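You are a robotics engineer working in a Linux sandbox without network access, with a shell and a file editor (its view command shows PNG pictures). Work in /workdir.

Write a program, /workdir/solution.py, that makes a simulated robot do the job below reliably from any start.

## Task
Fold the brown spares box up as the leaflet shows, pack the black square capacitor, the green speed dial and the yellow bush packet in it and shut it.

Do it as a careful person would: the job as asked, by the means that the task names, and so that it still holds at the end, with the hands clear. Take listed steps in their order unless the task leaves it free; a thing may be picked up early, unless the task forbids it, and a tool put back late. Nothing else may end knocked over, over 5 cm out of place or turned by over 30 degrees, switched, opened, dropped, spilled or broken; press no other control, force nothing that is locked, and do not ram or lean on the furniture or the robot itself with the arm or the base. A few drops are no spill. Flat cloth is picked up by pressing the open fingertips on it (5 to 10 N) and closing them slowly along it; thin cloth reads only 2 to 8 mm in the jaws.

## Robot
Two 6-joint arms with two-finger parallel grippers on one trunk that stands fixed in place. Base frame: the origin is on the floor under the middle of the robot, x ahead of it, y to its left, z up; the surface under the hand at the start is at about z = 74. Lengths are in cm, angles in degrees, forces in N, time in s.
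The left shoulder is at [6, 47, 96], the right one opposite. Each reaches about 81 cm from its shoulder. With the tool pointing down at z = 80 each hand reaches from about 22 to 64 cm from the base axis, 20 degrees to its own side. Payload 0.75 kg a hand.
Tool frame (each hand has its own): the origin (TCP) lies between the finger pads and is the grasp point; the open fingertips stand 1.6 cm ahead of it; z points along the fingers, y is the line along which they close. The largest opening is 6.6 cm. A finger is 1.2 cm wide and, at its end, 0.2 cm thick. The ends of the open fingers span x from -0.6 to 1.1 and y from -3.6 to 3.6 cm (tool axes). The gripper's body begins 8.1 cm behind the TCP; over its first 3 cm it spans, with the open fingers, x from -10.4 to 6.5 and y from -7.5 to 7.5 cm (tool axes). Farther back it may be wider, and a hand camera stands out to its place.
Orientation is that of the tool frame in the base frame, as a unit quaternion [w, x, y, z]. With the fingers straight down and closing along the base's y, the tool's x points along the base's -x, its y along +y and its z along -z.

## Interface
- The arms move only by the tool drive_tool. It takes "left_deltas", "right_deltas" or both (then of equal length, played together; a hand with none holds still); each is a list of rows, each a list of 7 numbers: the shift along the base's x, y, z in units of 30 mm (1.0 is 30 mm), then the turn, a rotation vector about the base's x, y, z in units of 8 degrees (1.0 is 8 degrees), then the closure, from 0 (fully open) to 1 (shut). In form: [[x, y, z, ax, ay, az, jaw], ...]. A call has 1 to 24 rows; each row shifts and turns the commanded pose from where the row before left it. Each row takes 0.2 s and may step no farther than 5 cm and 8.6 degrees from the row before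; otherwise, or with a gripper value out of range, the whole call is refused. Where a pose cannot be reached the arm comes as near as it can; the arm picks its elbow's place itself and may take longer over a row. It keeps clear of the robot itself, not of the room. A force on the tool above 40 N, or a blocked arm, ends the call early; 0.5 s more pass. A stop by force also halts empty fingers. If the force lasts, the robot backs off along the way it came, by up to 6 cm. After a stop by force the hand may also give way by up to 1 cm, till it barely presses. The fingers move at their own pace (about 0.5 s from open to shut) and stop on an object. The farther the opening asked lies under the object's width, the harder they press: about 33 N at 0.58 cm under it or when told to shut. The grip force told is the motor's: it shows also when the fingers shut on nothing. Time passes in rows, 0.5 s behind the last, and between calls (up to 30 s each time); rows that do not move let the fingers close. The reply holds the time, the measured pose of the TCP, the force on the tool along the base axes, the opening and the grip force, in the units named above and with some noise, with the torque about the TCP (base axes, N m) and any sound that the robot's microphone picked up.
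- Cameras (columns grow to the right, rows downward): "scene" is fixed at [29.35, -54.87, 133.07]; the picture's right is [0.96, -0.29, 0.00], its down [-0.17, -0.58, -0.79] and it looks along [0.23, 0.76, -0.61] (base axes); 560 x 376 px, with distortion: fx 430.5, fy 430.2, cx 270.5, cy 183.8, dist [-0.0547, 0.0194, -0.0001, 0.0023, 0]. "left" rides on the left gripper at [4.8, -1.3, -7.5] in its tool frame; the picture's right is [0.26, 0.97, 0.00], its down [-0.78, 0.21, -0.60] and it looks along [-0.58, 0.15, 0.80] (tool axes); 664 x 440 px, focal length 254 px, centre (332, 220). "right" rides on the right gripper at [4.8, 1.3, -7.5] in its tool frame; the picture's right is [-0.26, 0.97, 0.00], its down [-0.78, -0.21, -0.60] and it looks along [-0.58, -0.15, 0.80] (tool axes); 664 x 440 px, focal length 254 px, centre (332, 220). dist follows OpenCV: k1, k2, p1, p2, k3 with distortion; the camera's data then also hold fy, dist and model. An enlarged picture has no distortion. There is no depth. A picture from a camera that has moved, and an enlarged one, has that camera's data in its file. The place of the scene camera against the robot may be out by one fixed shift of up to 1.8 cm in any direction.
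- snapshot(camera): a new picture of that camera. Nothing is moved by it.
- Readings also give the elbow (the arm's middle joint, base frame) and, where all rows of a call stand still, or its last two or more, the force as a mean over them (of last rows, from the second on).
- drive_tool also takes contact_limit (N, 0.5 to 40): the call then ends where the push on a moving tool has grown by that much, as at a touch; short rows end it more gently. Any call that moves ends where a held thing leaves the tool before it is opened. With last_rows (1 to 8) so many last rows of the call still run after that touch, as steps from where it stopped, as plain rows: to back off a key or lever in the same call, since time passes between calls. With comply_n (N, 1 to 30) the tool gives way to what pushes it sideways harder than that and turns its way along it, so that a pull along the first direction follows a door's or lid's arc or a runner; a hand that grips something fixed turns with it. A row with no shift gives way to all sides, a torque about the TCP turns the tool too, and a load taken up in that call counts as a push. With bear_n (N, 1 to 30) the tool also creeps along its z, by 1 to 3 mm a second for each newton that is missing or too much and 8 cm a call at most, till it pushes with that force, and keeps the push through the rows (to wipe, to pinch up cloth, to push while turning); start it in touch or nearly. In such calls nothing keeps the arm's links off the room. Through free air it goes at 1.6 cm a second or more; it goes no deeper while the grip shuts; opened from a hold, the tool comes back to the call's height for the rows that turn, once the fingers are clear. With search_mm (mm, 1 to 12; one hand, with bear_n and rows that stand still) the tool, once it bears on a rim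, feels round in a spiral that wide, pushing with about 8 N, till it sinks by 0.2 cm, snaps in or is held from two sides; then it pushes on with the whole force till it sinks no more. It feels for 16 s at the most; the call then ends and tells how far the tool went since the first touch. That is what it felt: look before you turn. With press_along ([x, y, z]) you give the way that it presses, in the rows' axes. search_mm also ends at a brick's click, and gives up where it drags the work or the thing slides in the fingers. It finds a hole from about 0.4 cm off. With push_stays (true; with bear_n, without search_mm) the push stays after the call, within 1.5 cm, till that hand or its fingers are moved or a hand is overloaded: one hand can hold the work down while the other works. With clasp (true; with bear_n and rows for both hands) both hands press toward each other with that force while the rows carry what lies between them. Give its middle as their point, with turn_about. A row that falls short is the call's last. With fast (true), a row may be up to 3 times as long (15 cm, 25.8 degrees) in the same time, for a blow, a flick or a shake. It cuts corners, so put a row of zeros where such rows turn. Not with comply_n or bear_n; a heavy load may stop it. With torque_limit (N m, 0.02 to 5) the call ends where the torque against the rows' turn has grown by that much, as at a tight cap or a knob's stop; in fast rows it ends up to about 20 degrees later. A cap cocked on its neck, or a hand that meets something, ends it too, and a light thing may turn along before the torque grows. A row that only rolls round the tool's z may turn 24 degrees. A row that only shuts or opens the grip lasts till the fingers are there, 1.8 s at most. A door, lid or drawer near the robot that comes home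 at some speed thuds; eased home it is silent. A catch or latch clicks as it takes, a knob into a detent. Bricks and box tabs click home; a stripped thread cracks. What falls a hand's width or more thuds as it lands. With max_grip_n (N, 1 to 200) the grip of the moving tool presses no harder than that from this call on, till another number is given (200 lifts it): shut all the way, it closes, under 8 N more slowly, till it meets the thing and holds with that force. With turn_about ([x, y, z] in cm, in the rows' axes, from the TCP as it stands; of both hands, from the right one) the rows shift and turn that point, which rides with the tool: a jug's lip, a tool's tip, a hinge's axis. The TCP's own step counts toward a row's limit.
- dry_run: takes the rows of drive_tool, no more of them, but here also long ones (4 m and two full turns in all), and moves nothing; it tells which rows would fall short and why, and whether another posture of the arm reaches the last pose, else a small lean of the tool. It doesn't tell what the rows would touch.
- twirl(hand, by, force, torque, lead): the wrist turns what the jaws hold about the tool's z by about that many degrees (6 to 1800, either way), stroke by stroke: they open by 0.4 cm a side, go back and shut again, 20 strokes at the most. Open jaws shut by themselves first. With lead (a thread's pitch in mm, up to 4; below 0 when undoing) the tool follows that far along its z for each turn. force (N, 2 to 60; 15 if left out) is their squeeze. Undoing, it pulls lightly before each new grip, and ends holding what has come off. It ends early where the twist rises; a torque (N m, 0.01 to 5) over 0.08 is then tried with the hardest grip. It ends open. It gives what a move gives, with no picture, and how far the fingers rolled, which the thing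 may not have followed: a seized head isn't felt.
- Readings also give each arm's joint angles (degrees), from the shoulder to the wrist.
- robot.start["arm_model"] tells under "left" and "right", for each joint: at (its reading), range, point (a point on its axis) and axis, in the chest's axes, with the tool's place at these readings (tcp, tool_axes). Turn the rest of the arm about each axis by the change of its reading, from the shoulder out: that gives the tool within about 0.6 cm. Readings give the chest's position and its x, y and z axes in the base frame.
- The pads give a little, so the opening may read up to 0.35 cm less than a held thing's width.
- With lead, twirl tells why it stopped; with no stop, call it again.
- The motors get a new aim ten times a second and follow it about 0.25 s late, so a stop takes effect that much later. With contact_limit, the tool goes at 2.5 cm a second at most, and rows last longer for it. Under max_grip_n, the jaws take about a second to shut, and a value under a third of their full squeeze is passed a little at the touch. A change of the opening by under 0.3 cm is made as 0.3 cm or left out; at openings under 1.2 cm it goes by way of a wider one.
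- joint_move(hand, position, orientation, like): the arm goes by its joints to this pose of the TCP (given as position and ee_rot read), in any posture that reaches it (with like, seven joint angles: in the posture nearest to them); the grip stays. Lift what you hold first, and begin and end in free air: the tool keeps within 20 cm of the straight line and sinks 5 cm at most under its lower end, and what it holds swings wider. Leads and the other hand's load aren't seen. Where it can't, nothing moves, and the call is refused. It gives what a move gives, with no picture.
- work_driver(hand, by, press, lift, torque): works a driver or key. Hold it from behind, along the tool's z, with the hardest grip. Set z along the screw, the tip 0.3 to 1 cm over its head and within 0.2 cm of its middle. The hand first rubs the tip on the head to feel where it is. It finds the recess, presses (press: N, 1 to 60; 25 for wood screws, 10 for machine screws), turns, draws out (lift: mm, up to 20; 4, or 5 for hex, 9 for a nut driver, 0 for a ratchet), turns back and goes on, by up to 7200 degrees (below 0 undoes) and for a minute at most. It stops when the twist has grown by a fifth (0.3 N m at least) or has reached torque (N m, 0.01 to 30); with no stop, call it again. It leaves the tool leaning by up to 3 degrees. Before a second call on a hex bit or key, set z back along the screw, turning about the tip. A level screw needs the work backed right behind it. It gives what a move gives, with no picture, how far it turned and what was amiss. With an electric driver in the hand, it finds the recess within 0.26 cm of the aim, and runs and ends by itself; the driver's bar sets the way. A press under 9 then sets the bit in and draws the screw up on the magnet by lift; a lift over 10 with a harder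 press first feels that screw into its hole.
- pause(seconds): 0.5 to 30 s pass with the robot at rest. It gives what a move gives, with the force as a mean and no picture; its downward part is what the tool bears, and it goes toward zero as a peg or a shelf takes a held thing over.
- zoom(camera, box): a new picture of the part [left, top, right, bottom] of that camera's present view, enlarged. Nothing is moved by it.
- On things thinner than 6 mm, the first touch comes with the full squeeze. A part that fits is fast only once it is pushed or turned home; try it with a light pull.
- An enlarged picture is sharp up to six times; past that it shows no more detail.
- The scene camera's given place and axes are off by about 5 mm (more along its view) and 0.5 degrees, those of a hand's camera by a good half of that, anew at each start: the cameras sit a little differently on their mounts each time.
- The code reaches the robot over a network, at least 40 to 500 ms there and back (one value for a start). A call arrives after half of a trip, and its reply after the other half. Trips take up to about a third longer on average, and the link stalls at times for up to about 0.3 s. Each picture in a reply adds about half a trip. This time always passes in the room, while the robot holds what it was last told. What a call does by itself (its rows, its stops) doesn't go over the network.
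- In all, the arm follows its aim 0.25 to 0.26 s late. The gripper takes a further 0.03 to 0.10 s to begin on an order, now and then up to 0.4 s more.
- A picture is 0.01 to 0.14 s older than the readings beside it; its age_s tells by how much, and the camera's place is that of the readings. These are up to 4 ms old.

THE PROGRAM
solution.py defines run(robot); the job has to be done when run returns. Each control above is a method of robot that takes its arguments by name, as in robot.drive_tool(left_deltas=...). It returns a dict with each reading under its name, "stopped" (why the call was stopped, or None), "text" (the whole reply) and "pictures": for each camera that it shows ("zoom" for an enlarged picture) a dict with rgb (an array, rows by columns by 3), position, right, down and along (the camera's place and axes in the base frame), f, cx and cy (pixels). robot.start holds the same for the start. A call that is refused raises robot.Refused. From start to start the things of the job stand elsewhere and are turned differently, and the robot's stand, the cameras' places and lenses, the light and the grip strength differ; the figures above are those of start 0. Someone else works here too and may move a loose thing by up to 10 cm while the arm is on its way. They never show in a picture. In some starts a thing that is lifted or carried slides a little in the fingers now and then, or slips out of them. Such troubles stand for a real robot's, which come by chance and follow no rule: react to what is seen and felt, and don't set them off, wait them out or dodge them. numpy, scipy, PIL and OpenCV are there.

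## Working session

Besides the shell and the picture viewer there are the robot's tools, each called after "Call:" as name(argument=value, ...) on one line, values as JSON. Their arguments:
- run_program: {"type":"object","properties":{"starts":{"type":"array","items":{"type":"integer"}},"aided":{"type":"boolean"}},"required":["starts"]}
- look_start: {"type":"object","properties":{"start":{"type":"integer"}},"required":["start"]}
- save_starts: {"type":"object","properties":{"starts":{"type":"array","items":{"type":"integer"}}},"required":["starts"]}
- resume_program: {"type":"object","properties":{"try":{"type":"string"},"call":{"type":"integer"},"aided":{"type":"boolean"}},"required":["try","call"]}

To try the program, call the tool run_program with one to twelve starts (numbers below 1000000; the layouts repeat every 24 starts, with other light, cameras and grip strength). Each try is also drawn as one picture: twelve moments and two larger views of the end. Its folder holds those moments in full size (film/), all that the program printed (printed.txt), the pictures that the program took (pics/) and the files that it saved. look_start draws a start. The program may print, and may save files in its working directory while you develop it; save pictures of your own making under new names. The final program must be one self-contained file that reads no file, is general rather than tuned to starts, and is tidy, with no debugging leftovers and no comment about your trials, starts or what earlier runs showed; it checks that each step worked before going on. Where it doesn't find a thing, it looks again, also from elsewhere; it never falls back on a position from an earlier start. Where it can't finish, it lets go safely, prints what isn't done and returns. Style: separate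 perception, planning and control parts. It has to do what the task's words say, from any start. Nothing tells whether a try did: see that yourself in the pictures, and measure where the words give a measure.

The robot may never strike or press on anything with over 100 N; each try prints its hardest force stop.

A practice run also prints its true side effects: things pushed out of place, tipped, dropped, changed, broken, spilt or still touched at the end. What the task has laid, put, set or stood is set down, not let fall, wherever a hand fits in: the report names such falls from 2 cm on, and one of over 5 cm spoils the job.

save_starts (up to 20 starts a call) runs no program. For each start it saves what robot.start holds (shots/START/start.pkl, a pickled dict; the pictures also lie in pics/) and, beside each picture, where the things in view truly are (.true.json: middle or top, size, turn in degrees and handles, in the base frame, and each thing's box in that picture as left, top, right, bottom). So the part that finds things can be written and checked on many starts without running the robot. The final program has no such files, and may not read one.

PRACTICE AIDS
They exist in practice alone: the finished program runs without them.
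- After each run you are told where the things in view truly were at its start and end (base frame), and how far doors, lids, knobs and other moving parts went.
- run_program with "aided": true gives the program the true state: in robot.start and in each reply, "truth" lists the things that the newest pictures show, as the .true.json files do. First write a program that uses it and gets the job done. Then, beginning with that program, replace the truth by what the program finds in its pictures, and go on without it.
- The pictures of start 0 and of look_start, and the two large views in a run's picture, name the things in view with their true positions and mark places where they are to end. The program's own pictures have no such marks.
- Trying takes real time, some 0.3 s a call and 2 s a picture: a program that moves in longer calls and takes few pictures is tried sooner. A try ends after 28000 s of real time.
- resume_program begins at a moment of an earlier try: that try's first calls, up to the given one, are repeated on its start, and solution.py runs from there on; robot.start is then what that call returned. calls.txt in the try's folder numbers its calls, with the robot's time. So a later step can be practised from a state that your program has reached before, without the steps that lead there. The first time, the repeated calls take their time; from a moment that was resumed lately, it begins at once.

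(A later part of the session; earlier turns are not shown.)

```bash
cd /workdir/dev; cat geom.py
```

```text
from dataclasses import dataclass, replace
import numpy as np
from scipy.spatial.transform import Rotation


class Trouble(Exception):
    """A step could not be carried out."""


# ---------------------------------------------------------------- geometry

X, Y, UP = np.eye(3)
ZERO = np.zeros(3)
TABLE_Z = 74.0


def vec(*values):
    return np.array(values, float)


def unit(v):
    return np.asarray(v, float) / np.linalg.norm(v)


def rotation(rotvec):
    return Rotation.from_rotvec(rotvec).as_matrix()


def rotvec(matrix):
    return Rotation.from_matrix(matrix).as_rotvec()


def turn(axis, degrees):
    return rotation(unit(axis) * np.radians(degrees))


def _about_z(a):
    c, s = np.cos(a), np.sin(a)
    return np.array([[c, -s, 0], [s, c, 0], [0, 0, 1]])


def _about_y(a):
    c, s = np.cos(a), np.sin(a)
    return np.array([[c, 0, s], [0, 1, 0], [-s, 0, c]])


def frame(z, y):
    """The axes whose z is given and whose y is as near as can be to the given one."""
    z = unit(z)
    y = unit(np.asarray(y, float) - z * (z @ y))
    return np.column_stack([np.cross(y, z), y, z])


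def sind(degrees):
    return np.sin(np.radians(degrees))


def cosd(degrees):
    return np.cos(np.radians(degrees))


def wrap(degrees):
    return (degrees + 180) % 360 - 180


# ---------------------------------------------------------------- the box
# Box frame: origin on the table under the middle of the base, y toward the lid, z up.

CARD = 0.3
HALF = 8.15
WALL = 5.3
EAR_Y = 7.82
WING_X = 7.7
FLAP_Y = 28.76


def _strip(x0, y0, x1, y1):
    return [(-x0, y0), (x0, y0), (x1, y1), (-x1, y1)]


def _panels():
    """name: (parent, a point of its crease, the crease's axis, outline when flat)"""
    inner = [(7.84, -14.14), (7.5, -18.95), (6.2, -18.95), (6.1, -19.25), (3.0, -19.25), (2.9, -18.95)]
    panels = {
        'base': (None, (0, 0), X, _strip(HALF, -HALF, HALF, HALF)),
        'front': ('base', (0, -HALF), -X, _strip(8.28, -HALF, 8.28, -13.47)),
        'top': ('front', (0, -13.47), -X, _strip(7.84, -13.47, 7.84, -14.14)),
        'inner': ('top', (0, -14.14), -X, inner + [(-x, y) for x, y in inner[::-1]]),
        'back': ('base', (0, HALF), X, _strip(HALF, HALF, HALF, 13.46)),
        'lid': ('back', (0, 13.46), X, _strip(WING_X, 13.46, WING_X, FLAP_Y)),
        'flap': ('lid', (0, FLAP_Y), X, _strip(7.2, FLAP_Y, 6.05, 33.25)),
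    }
    ear = [(8.44, EAR_Y), (13.21, EAR_Y), (13.21, 11.6), (12.2, 13.7), (8.44, 13.7)]
    wing = [(7.7, 14.2), (8.45, 14.3), (9.35, 14.8), (10.3, 15.85), (11.05, 17.15), (12.1, 18.95),
            (12.15, 26.4), (7.7, 27.95)]
    for end, s in (('near', -1), ('far', 1)):
        side = [(s * HALF, -EAR_Y), (s * 13.4, -EAR_Y), (s * 13.4, EAR_Y), (s * HALF, EAR_Y)]
        panels[end + ' side'] = ('base', (s * HALF, 0), -s * Y, side)
        panels[end + ' front ear'] = (end + ' side', (0, -EAR_Y), -X, [(s * x, -y) for x, y in ear])
        panels[end + ' back ear'] = (end + ' side', (0, EAR_Y), X, [(s * x, y) for x, y in ear])
        panels[end + ' wing'] = ('lid', (s * WING_X, 0), -s * Y, [(s * x, y) for x, y in wing])
    return panels


PANELS = _panels()
CREASES = list(PANELS)[1:]
SIDES = ('far side', 'near side')
WALLS = ('front', 'top', 'inner')


def panel_poses(angles):
    """For each panel the turn and shift that take it from the flat blank to where these creases put it."""
    poses = {}
    for name, (parent, point, axis, _) in PANELS.items():
        if parent is None:
            poses[name] = (np.eye(3), ZERO)
            continue
        pivot = vec(*point, CARD / 2)
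        own = turn(axis, angles.get(name, 0.0))
        R, t = poses[parent]
        poses[name] = (R @ own, R @ (pivot - own @ pivot) + t)
    return poses


class Box:
    """Where the box lies and how far each crease is folded."""

    def __init__(self, x, y, yaw, angles=None):
        self.origin, self.yaw, self.axes = vec(x, y, TABLE_Z), yaw, turn(UP, yaw)
        self.angles = dict.fromkeys(CREASES, 0.0) | (angles or {})

    def at(self, x, y, z=0.0):
        return self.origin + self.axes @ vec(x, y, z)

    def local(self, point):
        return self.axes.T @ (point - self.origin)

    def folded(self, angles):
        return Box(*self.origin[:2], self.yaw, self.angles | angles)

    def shifted(self, shift):
        return Box(*(self.origin + shift)[:2], self.yaw, self.angles)

    def is_near(self, x, y, yaw, degrees):
        return np.linalg.norm(self.origin[:2] - (x, y)) < 4 and abs(self.yaw - yaw) < degrees

    def covers(self, point, margin=0.0):
        """Whether the point is over the base, and by this margin within its walls."""
        return np.abs(self.local(point)[:2]).max() < HALF - margin

    def rims(self, without=()):
        """Points along the edges of all that stands up from the table."""
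        points = [vec(0, 0, -50)[None]]
        for name, (R, t) in panel_poses(self.angles).items():
            corners = np.array([R @ vec(x, y, CARD / 2) + t for x, y in PANELS[name][3]])
            if name not in without and corners[:, 2].max() > 1.0:
                points += [np.linspace(a, b, int(np.linalg.norm(b - a)) + 2)
                           for a, b in zip(corners, np.roll(corners, -1, 0))]
        return np.vstack(points) @ self.axes.T + self.origin


@dataclass
class Item:
    """A thing to pack: a block to grip, perhaps on a round foot; the squeeze that it bears; and where it was seen."""
    name: str
    colour: str
    size: tuple
    foot: float
    squeeze: float
    place: np.ndarray = None
    yaw: float = 0.0

    def parts(self):
        """The corners of its convex parts."""
        length, width, height = self.size
        parts = [[(x * length / 2, y * width / 2, z) for z in (height, 0) for x, y in ((1, 1), (-1, 1), (-1, -1), (1, -1))]]
        if self.foot:
            parts.append([(self.foot * cosd(a), self.foot * sind(a), z) for z in (0.4, 0) for a in range(0, 360, 24)])
        return [np.array(part) @ _about_z(np.radians(self.yaw)).T + self.place for part in parts]


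ITEMS = (Item('black square capacitor', 'black', (4.7, 2.9, 1.9), 0.0, 14),
         Item('green speed dial', 'green', (3.7, 0.9, 1.9), 2.0, 14),
         Item('yellow bush packet', 'yellow', (5.0, 3.2, 1.8), 0.0, 7))


# ---------------------------------------------------------------- the arms

SHOULDER = {'left': vec(6, 47, 96), 'right': vec(6, -47, 96)}
JOINT_SIGN = {'left': vec(-1, 1, 1, -1, 1, -1), 'right': np.ones(6)}
JOINT_HIGH = vec(175, 70, 178, 175, 126, 175)
UPPER_ARM, FOREARM, HAND = vec(6, 0, 30), 30.0, 20.0
OTHER = {'left': 'right', 'right': 'left'}
CAMERA = {'left': vec(4.8, -1.3, -7.5), 'right': vec(4.8, 1.3, -7.5)}
OPEN = 6.6


@dataclass
class Step:
    """Where the working fingertip is to go; what is left out stays as it is."""
    point: np.ndarray = None
    axes: np.ndarray = None
    width: float = None
    push: np.ndarray = None
    rows: int = 1


def fingertip(finger, width):
    """The tip of one pad (finger 1 or -1), or the point between the two (0), in the tool frame."""
    return vec(0.25, finger * width / 2, 1.6)


def gripper_balls(side, width):
    """The gripper, but for its fingertips, as balls (x, y, z, radius) in the tool frame."""
    balls = [(0.1, s * (width / 2 + 0.7 * r), z, r) for s in (1, -1) for z, r in ((-4, 1.2), (-7, 1.8))]
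    balls += [(-0.3, y, -9.8, 2.2) for y in (-5.5, -2.75, 0, 2.75, 5.5)]
    balls += [(0, 0, z, 3.5) for z in (-13, -16.5, -20)]
    balls += [(-8, 0, -11.7, 2.9), (-4.5, 0, -12.5, 2.3), (4.8, CAMERA[side][1], -8.3, 2.0)]
    return np.array(balls)


def finger_balls(width):
    return np.array([(0.25 + a * x, s * (width / 2 + r), z, r) for s in (1, -1) for a in (1, -1)
                     for x, z, r in ((0.4, 1.1, 0.3), (0.9, -0.6, 0.5), (1.3, -2.4, 0.8), (1.6, -4.0, 1.1))])


def chain(side, joints):
    """Tool position and axes, and the axis and a point of each joint."""
    q = np.radians(joints) * JOINT_SIGN[side]
    shoulder = SHOULDER[side]
    R1 = _about_z(q[0])
    R2 = R1 @ _about_y(q[1])
    R3 = R2 @ _about_y(q[2])
    R4 = R3 @ _about_z(q[3])
    R5 = R4 @ _about_y(q[4])
    R6 = R5 @ _about_z(q[5])
    elbow = shoulder + R2 @ UPPER_ARM
    wrist = elbow + R3[:, 2] * FOREARM
    axes = np.array([UP, R1[:, 1], R1[:, 1], R3[:, 2], R4[:, 1], R5[:, 2]]) * JOINT_SIGN[side][:, None]
    return wrist + R6[:, 2] * HAND, R6, axes, np.array([shoulder, shoulder, elbow, wrist, wrist, wrist])


def forward(side, joints):
    return chain(side, joints)[:2]


def jacobian(side, joints, point=ZERO):
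    p, R, axes, pivots = chain(side, joints)
    return np.vstack([np.cross(axes, p + R @ point - pivots).T, axes.T])


def inverse(side, p, R):
    """Joint angles for a tool pose, elbow up; None where it is out of reach."""
    w = p - R[:, 2] * HAND - SHOULDER[side]
    upper, offset = np.linalg.norm(UPPER_ARM), np.arctan2(UPPER_ARM[0], UPPER_ARM[2])
    c = (w @ w - upper ** 2 - FOREARM ** 2) / (2 * upper * FOREARM)
    if abs(c) > 1:
        return None
    bend, waist = np.arccos(c), np.arctan2(w[1], w[0])
    lift = np.arctan2(np.hypot(w[0], w[1]), w[2]) - np.arctan2(FOREARM * np.sin(bend), upper + FOREARM * c)
    M = (_about_z(waist) @ _about_y(lift + bend)).T @ R
    q = [waist, lift - offset, bend + offset, np.arctan2(M[1, 2], M[0, 2]), np.arccos(np.clip(M[2, 2], -1, 1)),
         np.arctan2(M[2, 1], -M[2, 0])]
    return np.degrees(q) * JOINT_SIGN[side]
```

```bash
cd /workdir/dev; cat plan.py
```

```text
from contextlib import suppress
from itertools import product
from scipy.spatial.distance import cdist
from geom import *

# ---------------------------------------------------------------- planning

PLATFORM_X, PLATFORM_Z = 19.5, 85.0      # the robot's own body, with the room that it wants
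CLEAR_Z = TABLE_Z + 9                    # fingertips travel at least this high
WORK_Y = (-17, 50)                       # the stretch of the table that is free
LEAST_EASE = 0.2
CLAMP_Y = 7.9                            # the middle of the finished front wall
WING_ROOM = 6.6                          # the lid's wings come down this far from the middle
SKEWS = (12, -12, 24, -24)
HALF_SHUT = 58                           # the lid's angle when its flap is bent in


def lean(tilt, heading, roll=0.0):
    """Tool axes with the fingers tilted from the vertical toward a heading."""
    out = vec(cosd(heading), sind(heading), 0)
    return frame(out * sind(tilt) - UP * cosd(tilt), np.cross(UP, out)) @ turn(UP, roll)


def pad_axes(inward, tilt, skew, finger, twist=0.0):
    """Tool axes with that finger's pad facing inward, and upward by tilt.

    The tool leans sideways by skew; twist brings the lower corner of the fingertip to the fore."""
    across = np.cross(UP, inward)
    normal = inward * cosd(tilt) + UP * sind(tilt) + across * np.sign(skew) * np.tan(np.radians(twist))
    down = inward * sind(tilt) - UP * cosd(tilt)
    return frame(down * cosd(skew) + across * sind(skew), -finger * normal)


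def bearing_of(side, point):
    reach = point - SHOULDER[side]
    return np.degrees(np.arctan2(reach[1], reach[0]))


def signs(name):
    """On which side of the box (far: 1) and at which end (back: 1) a panel is."""
    return (1 if 'far' in name else -1), (-1 if 'front' in name else 1)


def placed(balls, position, axes):
    return np.c_[balls[:, :3] @ axes.T + position, balls[:, 3]]


def arm_balls(side, q, width):
    position, axes, _, pivots = chain(side, q)
    forearm = np.c_[np.linspace(pivots[3], pivots[2], 7)[1:], np.full(6, 3.2)]
    return np.vstack([placed(gripper_balls(side, width), position, axes), forearm])


def gap(balls, others):
    return (cdist(balls[:, :3], others[:, :3]) - balls[:, 3:] - others[:, 3]).min()


def gap_to_points(balls, points):
    return (cdist(balls[:, :3], points).min(1) - balls[:, 3]).min()


def gap_to_platform(balls):
    return (np.linalg.norm(np.maximum(balls[:, [0, 2]] - (PLATFORM_X, PLATFORM_Z), 0), axis=1) - balls[:, 3]).min()


def height_of(balls, free=WORK_Y):
    """How high the balls stay over the table, and over whatever may stand beside the stretch that the box needs."""
    beside = np.maximum(free[0] - balls[:, 1], balls[:, 1] - free[1])
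    height, clutter = balls[:, 2] - TABLE_Z, np.where(balls[:, 1] > 0, 8.5, 5.0)
    return (np.minimum(height, np.hypot(np.minimum(beside, 0), np.maximum(height - clutter, 0))) - balls[:, 3]).min()


class Stance:
    """One way to take a fingertip through some steps, and how much room the arm has on it.

    It begins at a ready point above the first step. ease is the scarcest margin, as a share of what is wanted."""

    def __init__(self, side, finger, steps, rims, ready=None, free=WORK_Y):
        self.side, self.finger, self.steps, self.axes = side, finger, steps, steps[0].axes
        first = steps[0].point
        self.ready = replace(steps[0], point=vec(*first[:2], max(CLEAR_Z, first[2] + 3.5)) if ready is None else ready)
        self.ease, self.stretch, margins, balls, postures = -np.inf, np.inf, [], [], []
        for step in [self.ready] + steps[:-1:max(1, len(steps) // 4)] + steps[-1:]:
            position = step.point - step.axes @ fingertip(finger, step.width)
            q = inverse(side, position, step.axes)
            if q is None or postures and np.abs(q - postures[-1]).max() > 120:
                return
            stretch = np.linalg.norm(position - step.axes[:, 2] * HAND - SHOULDER[side])
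            self.stretch = min(self.stretch, stretch)
            margins += [(60.3 - stretch) / 2.5, (JOINT_HIGH[1] - q[1]) / 8, (JOINT_HIGH[4] - q[4]) / 10,
                        (175 - np.abs(q[[2, 3, 5]]).max()) / 15, (q[4] - 5) / 12]
            postures.append(q)
            balls.append(arm_balls(side, q, step.width))
        self.start, self.balls = postures[0], np.vstack(balls)
        self.ease = min(*margins, gap_to_platform(self.balls) + 0.5, height_of(self.balls, free) / 2.5, gap_to_points(self.balls, rims) / 2)

    def follow_box(self, old, new):
        """Carries the steps along with a box that has shifted."""
        spin = new.axes @ old.axes.T
        self.steps = [replace(step, point=new.at(*old.local(step.point)), axes=spin @ step.axes) for step in self.steps]


def best(stances):
    """The stance with most room; earlier ones win where there is plenty."""
    stance = max(stances, key=lambda s: min(s.ease, 1.2))
    if stance.ease < LEAST_EASE:
        raise Trouble('no arm can get at it there')
    return stance


def rate_pairs(firsts, seconds):
    usable = [[s for s in stances if s.ease > 0] for stances in (firsts, seconds)]
    top = (0.0, None, None)
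    for a, b in product(*usable):
        if min(a.ease, b.ease, 1.3) > top[0]:
            top = max(top, (min(a.ease, b.ease, (gap(a.balls, b.balls) - 1.5) / 3, 1.3), a, b), key=lambda pair: pair[0])
    return top


def best_pair(firsts, seconds):
    """The two stances, one for each arm, that leave most room."""
    ease, first, second = rate_pairs(firsts, seconds)
    if ease < LEAST_EASE:
        raise Trouble('the arms cannot get at it there')
    return first, second


def resting(side):
    s = 1 if side == 'left' else -1
    point = vec(33, s * 30, 99)
    return Stance(side, 0, [Step(point, lean(10, -s * 30), OPEN)], ZERO[None], ready=point)


HOME = {side: resting(side).start for side in SHOULDER}


def plan_route(now, goals, widths, rims):
    """Joint angles through which the arms swing to their goals, clear of each other and of all on the table."""
    def room(state):
        balls = {side: np.vstack([arm_balls(side, q, widths[side]), placed(finger_balls(widths[side]), *forward(side, q))])
                 for side, q in state.items()}
        moving = np.vstack([balls[side] for side in goals])
        return min(gap(*balls.values()) - 4, height_of(moving) - 6, gap_to_points(moving, rims) - 2, gap_to_platform(moving) - 0.5)

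    def raised(state):
        poses = {side: forward(side, state[side]) for side in goals}
        higher = {side: inverse(side, p + UP * np.clip(98 - p[2], 0, 10), R) for side, (p, R) in poses.items()}
        return state | {side: q for side, q in higher.items() if q is not None and np.abs(q - state[side]).max() < 60}

    mix = lambda left, right: {'left': left['left'], 'right': right['right']}
    end, home = now | goals, now | {side: HOME[side] for side in goals}
    wanted, rated = min(0, room(now), room(end)) - 0.3, []
    for a, b in ((now, end), (raised(now), raised(end))):
        for between in ([], [mix(b, a)], [mix(a, b)], [mix(home, a), mix(home, b)], [mix(a, home), mix(b, home)],
                        [home, mix(home, b)], [home, mix(b, home)]):
            states = [now, a, *between, b, end]
            legs = [(p, q) for p, q in zip(states, states[1:]) if any(np.abs(p[s] - q[s]).max() > 0.05 for s in goals)]
            least = min((room({s: p[s] + (q[s] - p[s]) * share for s in p}) for p, q in legs
                         for share in np.linspace(0.05, 1, 14)), default=0.0)
            rated.append((least, [{side: q[side] for side in goals} for _, q in legs]))
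            if least >= wanted:
                return rated[-1][1]
    least, route = max(rated, key=lambda pair: pair[0])
    if least < wanted - 2.5:
        raise Trouble('there is no clear way for the arms')
    return route


def viewing(side, target, tilt, heading, distance, across, rims):
    """A stance in which the camera has the target in the part of its picture that the fingers leave clear."""
    sight = lean(tilt, heading)[:, 2]
    axes = frame(sight, across) @ turn(Y, 13) @ turn(UP, 15 if side == 'left' else -15)
    point = target - sight * distance + axes @ (fingertip(0, OPEN) - CAMERA[side])
    return Stance(side, 0, [Step(point, axes, OPEN)], rims, ready=point)


def plan_look(box, focus, distance):
    """Two views of the box, one from each side."""
    target, rims = box.at(*focus, 2), box.rims()
    views = {'left': product((25, 33, 42), (-90, -70, -50, -30)), 'right': product((28, 36, 44), (55, 35, 75, 15))}
    return best_pair(*[[viewing(side, target, *view, distance, box.axes @ Y, rims) for view in own] for side, own in views.items()])


def plan_peek(box, target, holder, headings=(45, 60, 30, 75)):
    """A slanting view of a spot for the free hand, while the other holds on."""
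    side, s = OTHER[holder.side], 1 if holder.side == 'left' else -1
    views = [viewing(side, target, tilt, box.yaw + s * heading, 33, box.axes @ Y, box.rims())
             for heading, tilt in product(headings, (40, 33, 48))]
    return best_pair(views, [holder])[0]


def plan_calibration(box):
    """Pairs of views of the flat blank with the wrists turned in many ways."""
    rims, pairs = box.rims(), []
    for tilt, aside, roll, distance in ((12, 0, 60, 24), (40, 25, 120, 30), (42, -30, 20, 26), (20, -20, -60, 30), (38, 20, -120, 24)):
        options = []
        for side, y, s in (('left', 17, 1), ('right', -7, -1)):
            target = box.at(0, y)
            headings = [bearing_of(side, target) + s * (aside + more) for more in (0, -25, 25)]
            options.append([viewing(side, target, tilt + more, heading, distance, lean(0, heading, s * roll)[:, 1], rims)
                            for more, heading in product((0, 8, 16, 24), headings)])
        ease, *pair = rate_pairs(*options)
        if ease > 0.3:
            pairs.append(pair)
    return pairs


def pressing_stances(side, points, rims, tilts=(15, 23, 30, 34, 38)):
    """Ways to press with the shut fingers on these points. An arm that is folded tight is too stiff for it."""
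    heading = bearing_of(side, points[0])
    stances = [Stance(side, 0, [Step(p, lean(tilt, heading + aside, roll), 0.0) for p in points], rims)
               for tilt, aside, roll in product(tilts, (0, -17, 17, -38, 38), (0, -45, 45, -90, 90, -140, 140, 180))]
    for stance in stances:
        stance.ease = min(stance.ease, (stance.stretch - 19) / 11)
    return stances


def holders(side, box, spots, rims=None):
    rims = box.rims() if rims is None else rims
    return [stance for spot in spots for stance in pressing_stances(side, [box.at(*spot, CARD)], rims)]


def plan_spot(box, spot, planner, *details):
    """The place nearest to the spot at which the box can be worked on, even if it comes to lie a little off."""
    def workable(x, y, yaw):
        with suppress(Trouble):
            return all(planner(Box(x + dx, y + dy, yaw, box.angles), *details) for dx, dy in product((0.6, -0.6), repeat=2))

    places = (vec(*spot) + shift for shift in ((0, 0, 0), (-1.5, 0, 0), (0, 1.5, 0), (0, -1.5, 0), (1.5, 0, 0), (-2.5, 0, -2)))
    return next((place for place in places if workable(*place)), spot)


def plan_drag(box, goal):
    """Both hands press on the blank and slide it."""
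    rims = np.vstack([box.rims(), goal.rims()])
    front = (-11.5, -5) if box.angles['inner'] < 5 else (-2, -5) if box.angles['front'] < 20 else (2, -1)
    spots = {'right': product((0, 4, -3), front), 'left': product((0, 4), (19, 15, 11, 23))}
    options = [[stance for spot in own for stance in
                pressing_stances(side, [box.at(*spot, CARD), goal.at(*spot, CARD)], rims, (15, 8, 23, 30, 37))]
               for side, own in spots.items()]
    return best_pair(*options)


@dataclass
class Fold:
    """A panel that is lifted off the table and folded over. Places are in the box frame."""
    name: str
    inward: np.ndarray
    width: float
    pry_at: tuple
    crease_at: tuple
    hold_at: tuple
    worker: str
    tilts: tuple
    preload: float = 14.0

    def point(self, box, at, angle):
        """Where the pad's tip is when it holds the panel at this angle."""
        hinge, inward = box.at(*at, CARD / 2), box.axes @ self.inward
        out = -inward * cosd(angle) + UP * sind(angle)
        if angle <= 90:
            return hinge + out * self.width - UP * min(1.3, self.width * sind(angle)) - inward * 0.15
        return hinge + out * (self.width - 1.3) + (-inward * sind(angle) - UP * cosd(angle)) * 0.25


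FOLDS = {fold.name: fold for fold in (
    Fold('far side', -X, 5.25, (HALF, -2), (HALF, 5), ((-5, -5), (-5, -2), (-3, -3)), 'left', (12,)),
    Fold('near side', X, 5.25, (-HALF, -2), (-HALF, 5), ((5, -5), (5, -2), (5, 0), (3, -3)), 'left', (10,)),
    Fold('inner', Y, 5.15, (0, -13.8), (0, -13.8), ((0, 4), (0, 2)), 'right', (20,)),
    Fold('far wing', -X, 4.42, (WING_X, 20.5), (WING_X, 24), ((-5.5, 16.5), (-5.5, 19)), 'left', (12,)),
    Fold('near wing', X, 4.42, (-WING_X, 20.5), (-WING_X, 24.5), ((2, 16.5), (0, 16.5), (4, 18)), 'left', (10, 20)),
    Fold('flap', -Y, 4.49, (-1, FLAP_Y), (1, FLAP_Y), ((-3, 16.5), (0, 16.5)), 'left', (25,), 10.0),
)}


def plan_fold(box, fold, limit):
    inward = box.axes @ fold.inward
    path = [fold.point(box, fold.pry_at, 0) - inward * 1.2, fold.point(box, fold.pry_at, 70),
            fold.point(box, fold.crease_at, 30) - inward * 1.5, fold.point(box, fold.crease_at, limit)]
    rims = box.rims([name for name in PANELS if fold.name in (name, PANELS[name][0])])
    workers = [Stance(fold.worker, finger, [Step(p, pad_axes(inward, tilt, skew, finger, 15), OPEN) for p in path], rims)
               for tilt, skew, finger in product(fold.tilts, SKEWS, (1, -1))]
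    return best_pair(workers, holders(OTHER[fold.worker], box, fold.hold_at))


def ear_point(box, name, angle, lever=4.4):
    """Where a fingertip is when it holds the ear at this angle from outside."""
    s, e = signs(name)
    wall = box.angles[PANELS[name][0]]
    hinge = vec(s * (HALF + 1.6 * cosd(wall)), e * EAR_Y, 1.7)
    flat, inward = Y * e, vec(-s * sind(wall), 0, cosd(wall))
    along, outside = flat * cosd(angle) + inward * sind(angle), flat * sind(angle) - inward * cosd(angle)
    x, y, _ = hinge + along * lever + outside * (0.15 + 0.7 * abs(sind(angle)))
    return box.at(x, y, np.interp(angle, (0, 35, 70, 150), (2.7, 3.0, 2.5, 1.7)))


def plan_ear(box, name):
    s, e = signs(name)
    side = 'left' if e > 0 else 'right'
    rims, inward = box.rims([name]), -s * box.axes @ X
    path = [ear_point(box, name, min(box.angles[name] - 40, 20), 5.5), ear_point(box, name, 90), ear_point(box, name, 130)]
    workers = [Stance(side, finger, [Step(p, pad_axes(inward, 10, skew * s * e, finger), width)
                                     for p, width in zip(path, (OPEN, 3.5, 3.5))], rims)
               for skew, finger in product((20, 28, 12), (1, -1))]
    if box.angles['front'] > 80:
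        return best_pair(workers, [plan_lid_hold(box)])
    return best_pair(workers, holders(OTHER[side], box, [(-s * x, -e * y) for x, y in ((2, 3), (2, 11), (4, -3))], rims))


def plan_nudge(box, name, angle):
    """The shut fingers lean a standing side wall over to this angle."""
    s, _ = signs(name)
    outside = 1 if angle > box.angles[name] else -1
    inward, rims = -s * box.axes @ X, box.rims([name, name.replace('side', 'back ear')])
    spot = lambda a, off: box.at(s * (HALF + WALL * cosd(a) + outside * off), 4.5, 4.2)
    path = [spot(box.angles[name], 2.2), spot(angle, 0.5)]
    workers = [Stance('left', 0, [Step(p, pad_axes(inward, 8, skew * s, finger), 0.0) for p in path], rims)
               for skew, finger in product((20, 28, 12, 36), (1, -1))]
    return best_pair(workers, holders('right', box, [(-s * x, y) for x, y in ((2, -3), (2, 0), (4, 3))]))


def plan_pull(box):
    """The right hand stands the inner wall up, pinches it and draws the front wall up by it."""
    rims, inward, fold = box.rims(WALLS), box.axes @ Y, FOLDS['inner']
    along = lambda a: vec(0, -cosd(a), sind(a))

    def pinch(front, tilt):
        crease = vec(0, -HALF, CARD / 2) + WALL * along(front) + 0.67 * along((front + 90 - tilt) / 2)
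        return box.at(*(crease + np.interp(front, (0, 25), (3.0, 2.1)) * along(90 - tilt)))

    workers = []
    for skew, finger in product((0, *SKEWS), (1, -1)):
        axes = lambda tilt: pad_axes(inward, tilt, skew, finger)
        steps = [Step(fold.point(box, (0, -14.1), box.angles['inner']) - inward * 1.8, axes(15), OPEN)]
        steps += [Step(pinch(front, tilt), axes(tilt), 0.0) for front, tilt in zip(np.linspace(0, 84, 9), np.linspace(15, 2, 9))]
        workers.append(Stance('right', finger, steps, rims))
    return best_pair(workers, holders('left', box, ((0, -2), (0, 0)), rims))


# The leading fingertip's way over the front wall: y from the wall's foot, z, the tool's tilt, the opening.
ROLL = ((-8.5, 7.5, 30, 0), (-5.2, 8.3, 30, 0), (-3.2, 9.0, 30, 0), (-1.2, 9.3, 30, 2), (0.6, 9.0, 30, 4), (1.7, 8.3, 30, 5.5),
        (2.2, 7.6, 28, 5.5), (2.5, 6.9, 26, 5.3), (2.8, 6.0, 23, 5.0), (3.0, 5.0, 19, 4.6), (3.2, 4.0, 14, 4.2),
        (3.2, 3.0, 9, 3.9), (3.0, 2.0, 4, 3.6), (2.7, 1.4, 0, 3.2))
# Where the inner wall is already bent far over, the trailing finger first stands the front wall up.
SECOND_ROLL = ((-2.0, 8.2, 42, 6.6), (1.5, 8.2, 42, 6.6), (4.1, 8.2, 42, 6.6), (3.5, 6.8, 33, 5.2), (3.2, 5.6, 24, 4.5), *ROLL[-5:])


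def plan_roll(box):
    """The right hand rolls the inner wall over and clamps it; the left holds the base and then lies across the rim."""
    rims, inward = box.rims(WALLS), box.axes @ Y
    axes, point = lean(66, box.yaw - 90), box.at(6, -CLAMP_Y - 1.3, 6.0)
    presser = Stance('left', 0, [Step(point, axes, 0.0)], rims, ready=point - axes[:, 2] * 6 + UP * 4)
    way = ROLL if sum(box.angles[name] for name in WALLS) < 115 else SECOND_ROLL
    worker = Stance('right', 1, [Step(box.at(-4, y - HALF, z), pad_axes(inward, tilt, -12, -1), width) for y, z, tilt, width in way], rims)
    return *best_pair([worker], holders('left', box, ((0, 2), (0, 4)), rims)), best([presser])


def plan_carry(box, goal):
    """A hand takes the finished tray by a side wall. A squeeze on the front wall would work its tabs loose."""
    stances = []
    for name, (side, y) in product(SIDES, (('right', -2), ('left', 2))):
        s, _ = signs(name)
        rims = np.vstack([b.rims([name]) for b in (box, goal)])
        stances += [Stance(side, 0, [Step(b.at(s * HALF, y, 3.2), pad_axes(b.axes @ X, 0, skew, finger), 3.2) for b in (box, goal)], rims)
                    for skew, finger in product((0, *SKEWS, 36, -36), (1, -1))]
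    return best(stances)


def plan_item_look(box, target):
    """Two views of a spot on the table, both from the robot's side."""
    rims = box.rims()
    return best_pair(*[[viewing(side, target + Y * s * 5, tilt, -s * heading, distance, Y, rims)
                        for distance, tilt, heading in product((36, 42), (25, 35, 45), (30, 50, 10))]
                       for side, s in (('left', 1), ('right', -1))])


def reaching(side, spot, tilt, heading, roll, width, obstacles, lift=0.0):
    """A stance with upright pads on both sides of a spot on the table."""
    axes = lean(tilt, heading, roll)
    point = spot + axes[:, 2] * vec(0.9, 0.9, 0) + UP * (0.6 * sind(tilt) + lift)
    ready, free = vec(*(point - axes[:, 2] * 9)[:2], CLEAR_Z + 1 + lift), (min(WORK_Y[0], spot[1] - 12), max(WORK_Y[1], spot[1] + 12))
    stance = Stance(side, 0, [Step(point, axes, width)], obstacles, ready, free)
    fingers = placed(finger_balls(width), point - axes @ fingertip(0, width), axes)
    stance.ease = min(stance.ease, gap_to_points(fingers, obstacles) / 0.6)
    return stance


def plan_pack(box, item, others):
    """How to take the item, and how to set it down in a free quarter of the box."""
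    walls = [box.at(*box.local(point)[:2], z) for point in box.rims() if point[2] > TABLE_Z + 4.5 for z in (1, 2.5, 4, 5.4)]
    obstacles = np.vstack(walls + [part for other in others for part in other.parts()])
    slots = [box.at(x, y, CARD) for x, y in product((2.9, -2.9), (3.4, -2.4))]
    slots = [slot for slot in slots if all(np.linalg.norm(slot - other.place) > 4.4 for other in others)]
    takes = []
    for side, tilt, roll, quarter, off in product(SHOULDER, (0, 12, 22, 32, 40, 47, 54), (0, 180), range(4), (0, 12, -12, 24, -24, 36, -36)):
        length, width = item.size[quarter % 2], item.size[1 - quarter % 2]
        span = min(width * cosd(off) + length * abs(sind(off)), np.hypot(length, width))
        take = reaching(side, item.place, tilt, item.yaw + 90 * quarter + off, roll, min(OPEN, max(span, 2 * item.foot) + 2.6), obstacles)
        if take.ease > 0:
            takes.append((min(take.ease, 0.9) - abs(off) / 60 - 0.5 * (quarter % 2) - tilt / 150, take, tilt, roll, width, 90 * quarter + off))
    for _, take, tilt, roll, width, skew in sorted(takes, key=lambda option: -option[0])[:10]:
        puts = []
        for less, aside, slot in product(range(0, min(tilt, 30) + 1, 10), (0, 25, -25, 50, -50), slots):
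            heading = bearing_of(take.side, slot) + aside
            put = reaching(take.side, slot, tilt - less, heading, roll, width + 1.4, obstacles, 2.2 * sind(less))
            corners = np.vstack(replace(item, place=slot, yaw=heading - skew).parts())
            put.ease = min(put.ease, (WING_ROOM - np.abs((corners - box.origin) @ box.axes[:, 0]).max()) / 1.8)
            puts.append(put)
        put = max(puts, key=lambda stance: min(stance.ease, 0.9), default=None)
        if put and put.ease > LEAST_EASE:
            take.ready, put.ready = replace(take.ready, width=OPEN), replace(put.ready, width=0.0)
            return take, put
    raise Trouble(f'no hand can get at the {item.name}')


def lid_edge(box, angle, radius=20.6):
    """A point on the back wall and lid, swung up together about the back wall's foot."""
    return box.at(0, HALF + radius * cosd(angle), CARD / 2 + radius * sind(angle))


def lid_face(box, angle, radius=5.2):
    """Where a fingertip pushes on the outside of the lid while the back wall stands upright."""
    return box.at(0, HALF - radius * sind(angle), 5.47 + radius * cosd(angle))


def lid_angle(box, point):
    _, y, z = box.local(point)
    return np.degrees(np.arctan2(HALF - y, z - 5.47))


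def straddling(box, angle, finger):
    """One open finger holds the lid at this angle; the other stands behind the back wall and keeps the box from sliding."""
    point = lid_face(box, angle)
    tilt = min(48, np.degrees(np.arccos((HALF + 0.1 - box.local(point)[1]) / OPEN)))
    return Step(point, pad_axes(-box.axes @ Y, tilt, 0, -finger), OPEN)


def flap_face(box, lid, flap, radius):
    """Where a fingertip pushes on the outside of the flap."""
    out = lambda angle: box.axes @ vec(0, -sind(angle), cosd(angle))
    return box.at(0, HALF, 5.47) + out(lid) * 15.3 + out(lid + flap) * radius + out(lid + flap - 90) * 0.4


def plan_lid_hold(box):
    """The right fingers lie across the near side wall, out of the lid's way."""
    rims = box.rims()
    return best(Stance('right', 0, [Step(box.at(-6.9, -3.7, 5.5), lean(tilt, box.yaw + heading, roll), 0.0)], rims)
                for tilt, heading, roll in product((55, 60, 50), (45, 30, 55), (180, 0)))


def plan_lid_lift(box):
    """The left hand pinches the flap and draws lid and back wall up by it."""
    inward, rims = box.axes @ Y, box.rims(['flap'])
    tilts = {a: np.interp(a, (0, 60), (box.angles['flap'] - 85, 32)) for a in range(0, 61, 10)}
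    along = lambda tilt: UP * cosd(tilt) - inward * sind(tilt)
    grip = lambda a: lid_edge(box, a, 20.6 + min(a, 10) * 0.04) + along(tilts[a]) * 1.5
    return best(Stance('left', 0, [Step(grip(a), pad_axes(inward, tilt, skew, finger), 4.0) for a, tilt in tilts.items()], rims)
                for skew, finger in product((0, *SKEWS), (1, -1)))


def plan_lid_sweep(box):
    """The left fingers get behind the lid, stand the back wall up, and come to straddle the lid's crease."""
    inward, rims, stances = box.axes @ Y, box.rims(PANELS), []
    under = lambda a: lid_edge(box, a, 20.5) - (inward * cosd(64) + UP * sind(64)) * np.interp(a, (22, 70), (4.5, 3.5)) + inward * 0.6
    lifting = [under(22) + inward * 4, *map(under, range(22, 71, 12)), lid_edge(box, 77, 12), lid_edge(box, 88, 10)]
    for roll, finger in product((180, 0), (1, -1)):
        if box.angles['back'] + box.angles['lid'] < 75:
            steps = [Step(point, lean(48, box.yaw - 90, roll), 0.0) for point in lifting] + [replace(straddling(box, 8, finger), width=0.0)]
            steps += [straddling(box, angle, finger) for angle in (13, 28, 43)]
        else:
            steps = [Step(box.at(0, y, 8.4), pad_axes(-inward, 55, 0, -finger), OPEN) for y in (17, 11, 8, 6.3, 4.8)]
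        steps += [straddling(box, angle, finger) for angle in (HALF_SHUT, 90)]
        stances.append(Stance('left', finger, steps, rims, ready=steps[0].point + UP * 9 + inward * 3))
    return best(stances)


def tucking(box, lid):
    """Where a fingertip keeps the flap within the front wall as the lid comes down."""
    flap, radius = np.interp(lid, (56, 66, 74, 81), (121, 126, 122, 110)), np.interp(lid, (72, 81), (2.6, 1.6))
    return flap_face(box, lid, flap, radius)


def plan_tuck(box):
    """The right fingers bend the flap in under the half shut lid, and lead it down behind the front wall."""
    rims = box.rims(PANELS)
    points = [flap_face(box, box.angles['lid'], flap, 3.2) for flap in (25, 50, 72, 95, 118)] + [tucking(box, 81)]
    return best(Stance('right', 0, [Step(point, lean(tilt, box.yaw + heading, roll), 0.0) for point in points],
                       rims, ready=box.at(0, -15, 14)) for tilt, heading, roll in product((45, 40, 35), (75, 60, 45), (180, 0)))


def plan_lid_press(box):
    """The right fingers press the tucked lid down."""
    points, rims = (lid_face(box, box.angles['lid'], 13) + UP * 2, box.at(0, -5, 6.5)), box.rims(PANELS)
    return best(Stance('right', 0, [Step(point, lean(tilt, box.yaw + heading, roll), 0.0) for point in points], rims)
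                for tilt, heading, roll in product((45, 40, 35), (75, 60, 45), (180, 0)))


def plan_lift(box):
    return plan_lid_lift(box), plan_lid_hold(box)


def plan_shut(box):
    plan_tuck(box.folded({'lid': HALF_SHUT}))
    return plan_lid_sweep(box), plan_lid_hold(box)
```

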